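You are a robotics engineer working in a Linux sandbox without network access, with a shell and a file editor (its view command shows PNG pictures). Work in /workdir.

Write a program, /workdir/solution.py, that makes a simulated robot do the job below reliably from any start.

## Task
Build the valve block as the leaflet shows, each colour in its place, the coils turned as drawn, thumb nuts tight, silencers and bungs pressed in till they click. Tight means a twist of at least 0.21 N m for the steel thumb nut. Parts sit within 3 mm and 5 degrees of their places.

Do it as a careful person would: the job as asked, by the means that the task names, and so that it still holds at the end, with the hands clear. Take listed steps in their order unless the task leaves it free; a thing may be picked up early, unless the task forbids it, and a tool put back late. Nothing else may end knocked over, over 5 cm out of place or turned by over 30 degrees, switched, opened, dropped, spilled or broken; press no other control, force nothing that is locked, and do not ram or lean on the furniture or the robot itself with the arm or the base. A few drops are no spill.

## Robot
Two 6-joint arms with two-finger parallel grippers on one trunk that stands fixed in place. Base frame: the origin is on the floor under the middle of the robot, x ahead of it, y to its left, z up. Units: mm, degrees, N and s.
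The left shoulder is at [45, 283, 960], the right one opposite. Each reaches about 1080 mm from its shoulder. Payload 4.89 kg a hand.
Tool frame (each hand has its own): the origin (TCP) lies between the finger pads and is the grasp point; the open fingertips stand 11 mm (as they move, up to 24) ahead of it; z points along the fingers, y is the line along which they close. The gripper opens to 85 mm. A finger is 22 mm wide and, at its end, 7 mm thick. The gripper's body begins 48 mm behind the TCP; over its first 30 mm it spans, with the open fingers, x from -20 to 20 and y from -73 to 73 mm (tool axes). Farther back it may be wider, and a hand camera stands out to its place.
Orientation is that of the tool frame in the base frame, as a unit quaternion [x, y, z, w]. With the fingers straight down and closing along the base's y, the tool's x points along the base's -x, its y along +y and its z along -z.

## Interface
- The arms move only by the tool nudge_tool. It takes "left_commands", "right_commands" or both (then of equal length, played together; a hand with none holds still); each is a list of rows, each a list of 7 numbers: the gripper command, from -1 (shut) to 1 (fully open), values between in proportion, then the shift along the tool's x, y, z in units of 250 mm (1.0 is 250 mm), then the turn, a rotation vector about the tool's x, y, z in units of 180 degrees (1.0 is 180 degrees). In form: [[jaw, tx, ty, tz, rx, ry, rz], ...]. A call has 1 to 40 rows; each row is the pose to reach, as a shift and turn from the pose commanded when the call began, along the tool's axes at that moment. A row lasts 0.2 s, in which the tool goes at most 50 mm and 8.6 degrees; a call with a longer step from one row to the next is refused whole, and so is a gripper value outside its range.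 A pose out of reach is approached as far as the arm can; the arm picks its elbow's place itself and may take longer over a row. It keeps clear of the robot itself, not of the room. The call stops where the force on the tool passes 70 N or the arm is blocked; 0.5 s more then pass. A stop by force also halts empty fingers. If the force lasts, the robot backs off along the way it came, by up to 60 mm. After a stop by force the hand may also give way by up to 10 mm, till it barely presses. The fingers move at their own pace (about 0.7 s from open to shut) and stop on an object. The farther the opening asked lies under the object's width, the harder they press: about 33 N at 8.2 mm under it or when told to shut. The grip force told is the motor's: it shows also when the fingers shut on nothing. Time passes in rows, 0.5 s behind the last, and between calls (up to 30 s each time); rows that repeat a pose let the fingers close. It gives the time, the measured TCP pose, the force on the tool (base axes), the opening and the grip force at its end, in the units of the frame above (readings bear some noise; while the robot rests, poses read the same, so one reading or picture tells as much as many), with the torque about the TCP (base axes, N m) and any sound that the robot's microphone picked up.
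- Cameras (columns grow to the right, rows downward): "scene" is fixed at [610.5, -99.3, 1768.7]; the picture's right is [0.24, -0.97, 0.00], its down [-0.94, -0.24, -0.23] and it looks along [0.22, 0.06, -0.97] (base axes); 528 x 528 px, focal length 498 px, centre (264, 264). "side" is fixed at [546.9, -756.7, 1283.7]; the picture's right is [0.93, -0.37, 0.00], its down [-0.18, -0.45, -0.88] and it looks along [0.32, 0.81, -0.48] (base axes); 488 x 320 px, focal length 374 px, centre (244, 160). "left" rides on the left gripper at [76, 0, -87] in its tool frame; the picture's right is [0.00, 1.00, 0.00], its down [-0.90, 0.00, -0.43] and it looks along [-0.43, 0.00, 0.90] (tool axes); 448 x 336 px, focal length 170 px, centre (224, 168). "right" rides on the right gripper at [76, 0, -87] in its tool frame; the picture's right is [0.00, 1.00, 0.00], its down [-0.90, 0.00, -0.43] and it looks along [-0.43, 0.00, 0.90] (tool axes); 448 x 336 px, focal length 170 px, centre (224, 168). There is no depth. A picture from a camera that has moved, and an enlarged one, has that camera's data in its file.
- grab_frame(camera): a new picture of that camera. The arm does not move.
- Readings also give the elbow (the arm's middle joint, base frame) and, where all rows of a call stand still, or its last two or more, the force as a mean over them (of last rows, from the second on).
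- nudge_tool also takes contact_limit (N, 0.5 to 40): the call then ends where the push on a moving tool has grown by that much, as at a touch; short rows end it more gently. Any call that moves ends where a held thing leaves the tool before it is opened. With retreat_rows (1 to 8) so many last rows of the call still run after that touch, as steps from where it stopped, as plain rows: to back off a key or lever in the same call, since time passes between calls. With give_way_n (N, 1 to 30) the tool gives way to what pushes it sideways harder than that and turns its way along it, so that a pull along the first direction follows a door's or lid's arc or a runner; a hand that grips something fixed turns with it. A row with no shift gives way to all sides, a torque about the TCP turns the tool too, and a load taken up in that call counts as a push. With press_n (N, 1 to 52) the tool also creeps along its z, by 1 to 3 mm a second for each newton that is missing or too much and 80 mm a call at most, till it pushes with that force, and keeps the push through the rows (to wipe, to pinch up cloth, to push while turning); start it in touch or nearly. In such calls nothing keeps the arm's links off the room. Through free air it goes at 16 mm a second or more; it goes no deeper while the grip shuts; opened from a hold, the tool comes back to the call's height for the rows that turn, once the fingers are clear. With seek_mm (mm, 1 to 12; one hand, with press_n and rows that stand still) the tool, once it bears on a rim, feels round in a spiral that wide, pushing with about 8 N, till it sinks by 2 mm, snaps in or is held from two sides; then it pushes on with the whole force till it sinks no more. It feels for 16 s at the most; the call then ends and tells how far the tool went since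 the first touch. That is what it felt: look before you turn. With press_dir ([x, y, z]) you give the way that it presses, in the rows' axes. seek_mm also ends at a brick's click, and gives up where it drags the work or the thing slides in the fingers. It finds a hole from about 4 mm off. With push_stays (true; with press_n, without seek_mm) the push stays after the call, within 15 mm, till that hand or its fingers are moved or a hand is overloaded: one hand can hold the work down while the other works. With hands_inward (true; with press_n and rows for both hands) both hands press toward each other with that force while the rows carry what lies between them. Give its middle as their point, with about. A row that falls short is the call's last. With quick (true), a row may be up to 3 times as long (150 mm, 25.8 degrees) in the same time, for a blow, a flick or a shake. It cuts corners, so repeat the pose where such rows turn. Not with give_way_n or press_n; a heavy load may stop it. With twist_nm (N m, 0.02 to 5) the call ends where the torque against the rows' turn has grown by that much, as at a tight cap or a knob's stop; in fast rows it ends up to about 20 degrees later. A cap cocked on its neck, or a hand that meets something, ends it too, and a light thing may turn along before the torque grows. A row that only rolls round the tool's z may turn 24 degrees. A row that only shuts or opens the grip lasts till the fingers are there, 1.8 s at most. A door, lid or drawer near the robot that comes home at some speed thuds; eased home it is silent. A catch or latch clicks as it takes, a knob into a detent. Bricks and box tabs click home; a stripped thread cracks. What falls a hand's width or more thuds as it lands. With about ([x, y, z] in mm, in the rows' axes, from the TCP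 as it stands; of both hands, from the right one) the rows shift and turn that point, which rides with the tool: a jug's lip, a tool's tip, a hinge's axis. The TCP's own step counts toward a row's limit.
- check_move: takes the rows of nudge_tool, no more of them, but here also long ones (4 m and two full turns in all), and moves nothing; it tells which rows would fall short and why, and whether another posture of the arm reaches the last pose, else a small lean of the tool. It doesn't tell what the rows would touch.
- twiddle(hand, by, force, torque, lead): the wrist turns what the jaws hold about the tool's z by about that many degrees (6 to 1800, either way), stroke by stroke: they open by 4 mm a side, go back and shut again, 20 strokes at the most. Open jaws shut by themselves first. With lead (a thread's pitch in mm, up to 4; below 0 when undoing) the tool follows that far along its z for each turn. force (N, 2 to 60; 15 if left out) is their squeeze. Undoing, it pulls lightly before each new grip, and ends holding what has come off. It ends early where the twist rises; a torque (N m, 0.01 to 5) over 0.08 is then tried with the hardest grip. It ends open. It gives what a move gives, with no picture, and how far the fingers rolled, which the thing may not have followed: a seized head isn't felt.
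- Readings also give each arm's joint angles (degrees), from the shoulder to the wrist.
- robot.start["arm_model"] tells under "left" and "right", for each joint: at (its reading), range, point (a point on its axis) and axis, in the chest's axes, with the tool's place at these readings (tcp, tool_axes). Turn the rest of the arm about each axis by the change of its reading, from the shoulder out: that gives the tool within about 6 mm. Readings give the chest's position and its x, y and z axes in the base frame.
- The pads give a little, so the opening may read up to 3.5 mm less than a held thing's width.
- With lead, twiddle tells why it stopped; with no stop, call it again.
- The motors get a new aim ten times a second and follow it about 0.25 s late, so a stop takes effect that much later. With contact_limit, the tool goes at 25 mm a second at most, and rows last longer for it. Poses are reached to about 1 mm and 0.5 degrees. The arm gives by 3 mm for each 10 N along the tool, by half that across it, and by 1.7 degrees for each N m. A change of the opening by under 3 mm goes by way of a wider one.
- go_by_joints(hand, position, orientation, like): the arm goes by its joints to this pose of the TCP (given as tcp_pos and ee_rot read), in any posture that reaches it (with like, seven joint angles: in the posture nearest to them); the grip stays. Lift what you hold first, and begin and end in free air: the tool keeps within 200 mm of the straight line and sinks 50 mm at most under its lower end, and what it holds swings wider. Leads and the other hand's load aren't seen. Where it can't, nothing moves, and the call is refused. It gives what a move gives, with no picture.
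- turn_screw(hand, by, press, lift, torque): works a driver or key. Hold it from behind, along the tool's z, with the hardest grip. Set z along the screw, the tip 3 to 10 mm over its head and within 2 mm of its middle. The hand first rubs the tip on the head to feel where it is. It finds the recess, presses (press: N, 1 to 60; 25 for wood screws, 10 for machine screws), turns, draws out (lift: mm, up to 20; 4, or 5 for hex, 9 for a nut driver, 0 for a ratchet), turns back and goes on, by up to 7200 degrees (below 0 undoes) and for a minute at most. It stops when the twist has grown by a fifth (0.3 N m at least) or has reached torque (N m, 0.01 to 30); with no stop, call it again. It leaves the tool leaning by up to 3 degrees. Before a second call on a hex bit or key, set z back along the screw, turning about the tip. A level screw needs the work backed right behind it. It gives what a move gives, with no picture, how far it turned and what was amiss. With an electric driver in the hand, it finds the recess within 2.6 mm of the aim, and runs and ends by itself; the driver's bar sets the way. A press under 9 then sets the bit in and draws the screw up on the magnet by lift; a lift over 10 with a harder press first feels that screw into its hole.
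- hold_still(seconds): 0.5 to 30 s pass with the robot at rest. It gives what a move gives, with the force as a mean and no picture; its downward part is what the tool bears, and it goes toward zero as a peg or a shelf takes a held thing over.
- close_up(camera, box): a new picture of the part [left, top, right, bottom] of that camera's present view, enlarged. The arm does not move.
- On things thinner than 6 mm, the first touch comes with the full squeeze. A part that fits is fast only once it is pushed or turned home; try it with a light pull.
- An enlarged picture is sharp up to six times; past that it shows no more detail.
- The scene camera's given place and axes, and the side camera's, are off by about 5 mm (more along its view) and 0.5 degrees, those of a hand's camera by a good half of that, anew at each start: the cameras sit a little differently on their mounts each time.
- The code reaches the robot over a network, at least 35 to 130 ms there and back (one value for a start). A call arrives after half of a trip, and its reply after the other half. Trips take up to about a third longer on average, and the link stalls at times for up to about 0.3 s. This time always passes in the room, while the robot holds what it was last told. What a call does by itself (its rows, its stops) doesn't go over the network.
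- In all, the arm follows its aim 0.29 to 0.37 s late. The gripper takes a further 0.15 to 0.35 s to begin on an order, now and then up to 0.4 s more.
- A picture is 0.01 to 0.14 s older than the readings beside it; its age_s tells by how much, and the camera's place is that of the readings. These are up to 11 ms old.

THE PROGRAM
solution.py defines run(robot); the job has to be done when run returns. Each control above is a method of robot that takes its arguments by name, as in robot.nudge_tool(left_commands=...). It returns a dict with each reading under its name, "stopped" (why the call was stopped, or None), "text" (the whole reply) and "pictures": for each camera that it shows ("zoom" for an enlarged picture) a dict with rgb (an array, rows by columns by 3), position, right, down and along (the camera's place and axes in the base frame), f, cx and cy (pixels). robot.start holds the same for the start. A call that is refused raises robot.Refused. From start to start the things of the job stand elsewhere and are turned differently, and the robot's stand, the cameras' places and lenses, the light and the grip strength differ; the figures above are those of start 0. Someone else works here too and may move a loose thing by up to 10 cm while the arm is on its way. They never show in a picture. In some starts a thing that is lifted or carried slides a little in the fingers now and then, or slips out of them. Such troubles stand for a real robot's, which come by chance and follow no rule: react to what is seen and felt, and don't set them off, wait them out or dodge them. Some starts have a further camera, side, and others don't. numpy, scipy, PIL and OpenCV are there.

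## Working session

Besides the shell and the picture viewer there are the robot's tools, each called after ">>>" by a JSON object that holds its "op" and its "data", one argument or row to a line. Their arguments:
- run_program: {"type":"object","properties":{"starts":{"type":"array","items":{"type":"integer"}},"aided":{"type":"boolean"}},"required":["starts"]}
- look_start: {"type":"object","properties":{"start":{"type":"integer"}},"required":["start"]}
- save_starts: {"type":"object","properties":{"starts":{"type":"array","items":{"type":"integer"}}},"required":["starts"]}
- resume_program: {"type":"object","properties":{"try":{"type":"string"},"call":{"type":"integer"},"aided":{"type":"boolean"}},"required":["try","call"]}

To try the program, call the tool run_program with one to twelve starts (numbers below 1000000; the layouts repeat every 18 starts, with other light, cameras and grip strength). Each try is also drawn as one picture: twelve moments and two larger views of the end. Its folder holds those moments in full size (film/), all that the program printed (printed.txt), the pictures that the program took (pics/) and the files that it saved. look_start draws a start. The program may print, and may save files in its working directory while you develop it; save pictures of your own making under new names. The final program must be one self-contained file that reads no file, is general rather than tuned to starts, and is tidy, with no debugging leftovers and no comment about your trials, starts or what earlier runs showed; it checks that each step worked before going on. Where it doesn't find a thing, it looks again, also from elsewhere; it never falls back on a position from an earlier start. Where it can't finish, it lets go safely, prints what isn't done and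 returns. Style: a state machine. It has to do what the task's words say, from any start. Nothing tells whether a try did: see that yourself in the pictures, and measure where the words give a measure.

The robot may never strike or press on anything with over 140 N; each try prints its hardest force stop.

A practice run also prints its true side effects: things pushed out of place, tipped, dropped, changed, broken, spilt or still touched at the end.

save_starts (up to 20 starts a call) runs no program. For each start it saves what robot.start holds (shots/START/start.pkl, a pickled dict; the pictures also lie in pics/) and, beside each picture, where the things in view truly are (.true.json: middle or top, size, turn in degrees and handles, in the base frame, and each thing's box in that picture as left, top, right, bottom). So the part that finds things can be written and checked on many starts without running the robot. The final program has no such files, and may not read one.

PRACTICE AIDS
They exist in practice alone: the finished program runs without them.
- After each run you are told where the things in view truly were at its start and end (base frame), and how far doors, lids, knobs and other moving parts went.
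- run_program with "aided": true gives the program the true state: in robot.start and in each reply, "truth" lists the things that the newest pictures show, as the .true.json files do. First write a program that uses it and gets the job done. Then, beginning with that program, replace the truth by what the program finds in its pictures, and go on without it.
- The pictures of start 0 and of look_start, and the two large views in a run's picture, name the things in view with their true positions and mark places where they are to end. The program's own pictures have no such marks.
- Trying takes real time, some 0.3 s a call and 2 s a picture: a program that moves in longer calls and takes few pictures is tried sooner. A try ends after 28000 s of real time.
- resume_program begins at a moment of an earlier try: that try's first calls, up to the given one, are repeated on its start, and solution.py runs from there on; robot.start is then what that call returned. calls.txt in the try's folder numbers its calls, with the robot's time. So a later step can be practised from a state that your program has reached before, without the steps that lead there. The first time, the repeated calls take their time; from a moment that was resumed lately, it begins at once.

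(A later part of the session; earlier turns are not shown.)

View /workdir/runs/030_start31986/film.png

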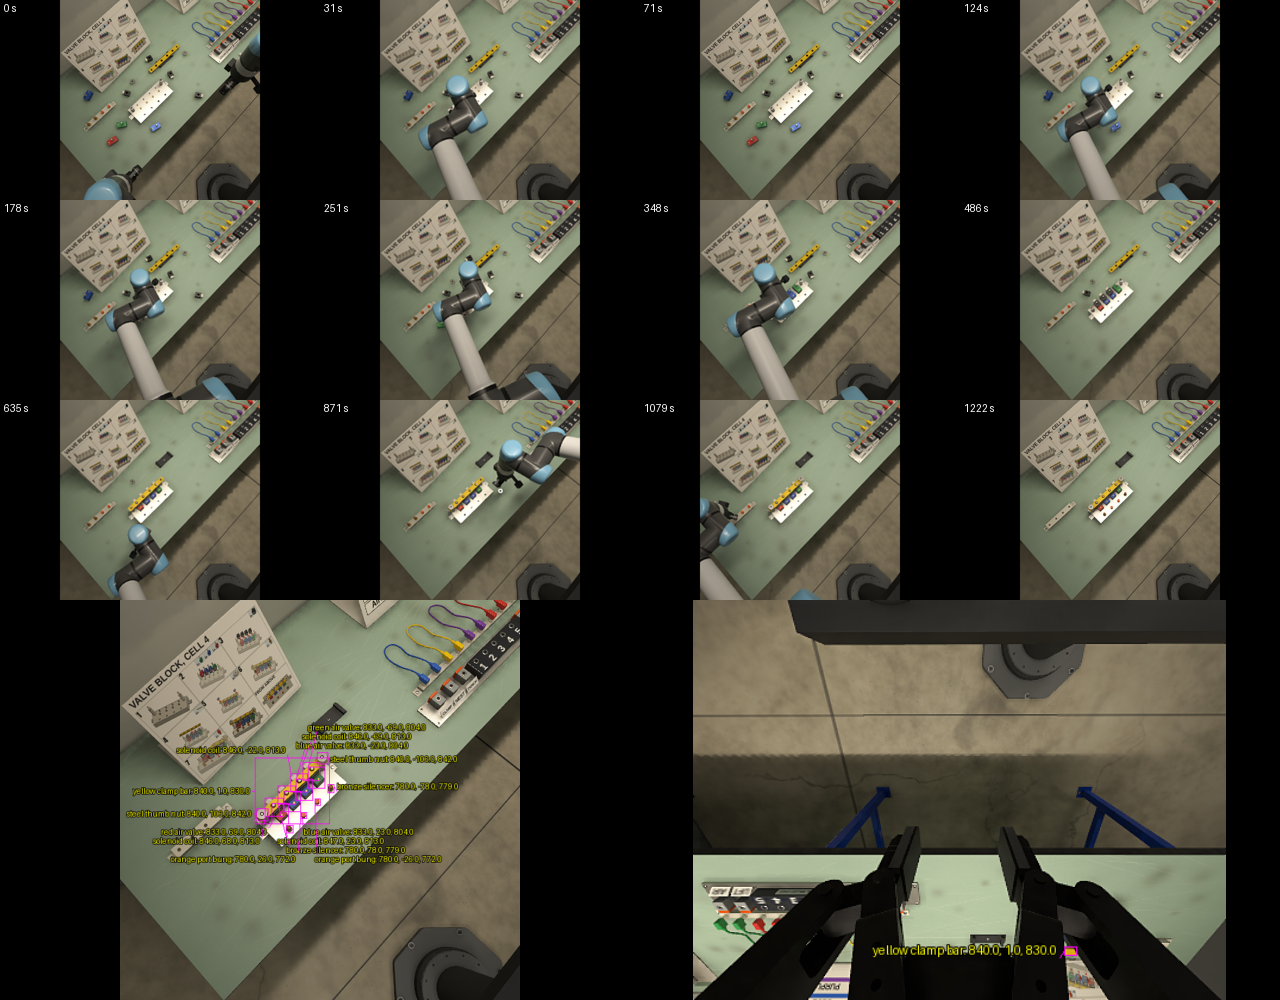

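```bash
cd /workdir; cmp solution.py /tmp/final_030.py && echo "solution.py is the tested build"; grep -nE "open\(|pickle|truth|_hook|_D\[|debug|earlier run|start [0-9]" solution.py; grep -nE "^(import|from) " solution.py | tr '\n' ';'
```

```text
solution.py is the tested build
8:import itertools;9:from contextlib import suppress;10:from dataclasses import dataclass;11:from enum import Enum, auto;12:from functools import cached_property, lru_cache;14:import cv2;15:import numpy as np;16:from scipy import ndimage;17:from scipy.spatial.transform import Rotation;
```

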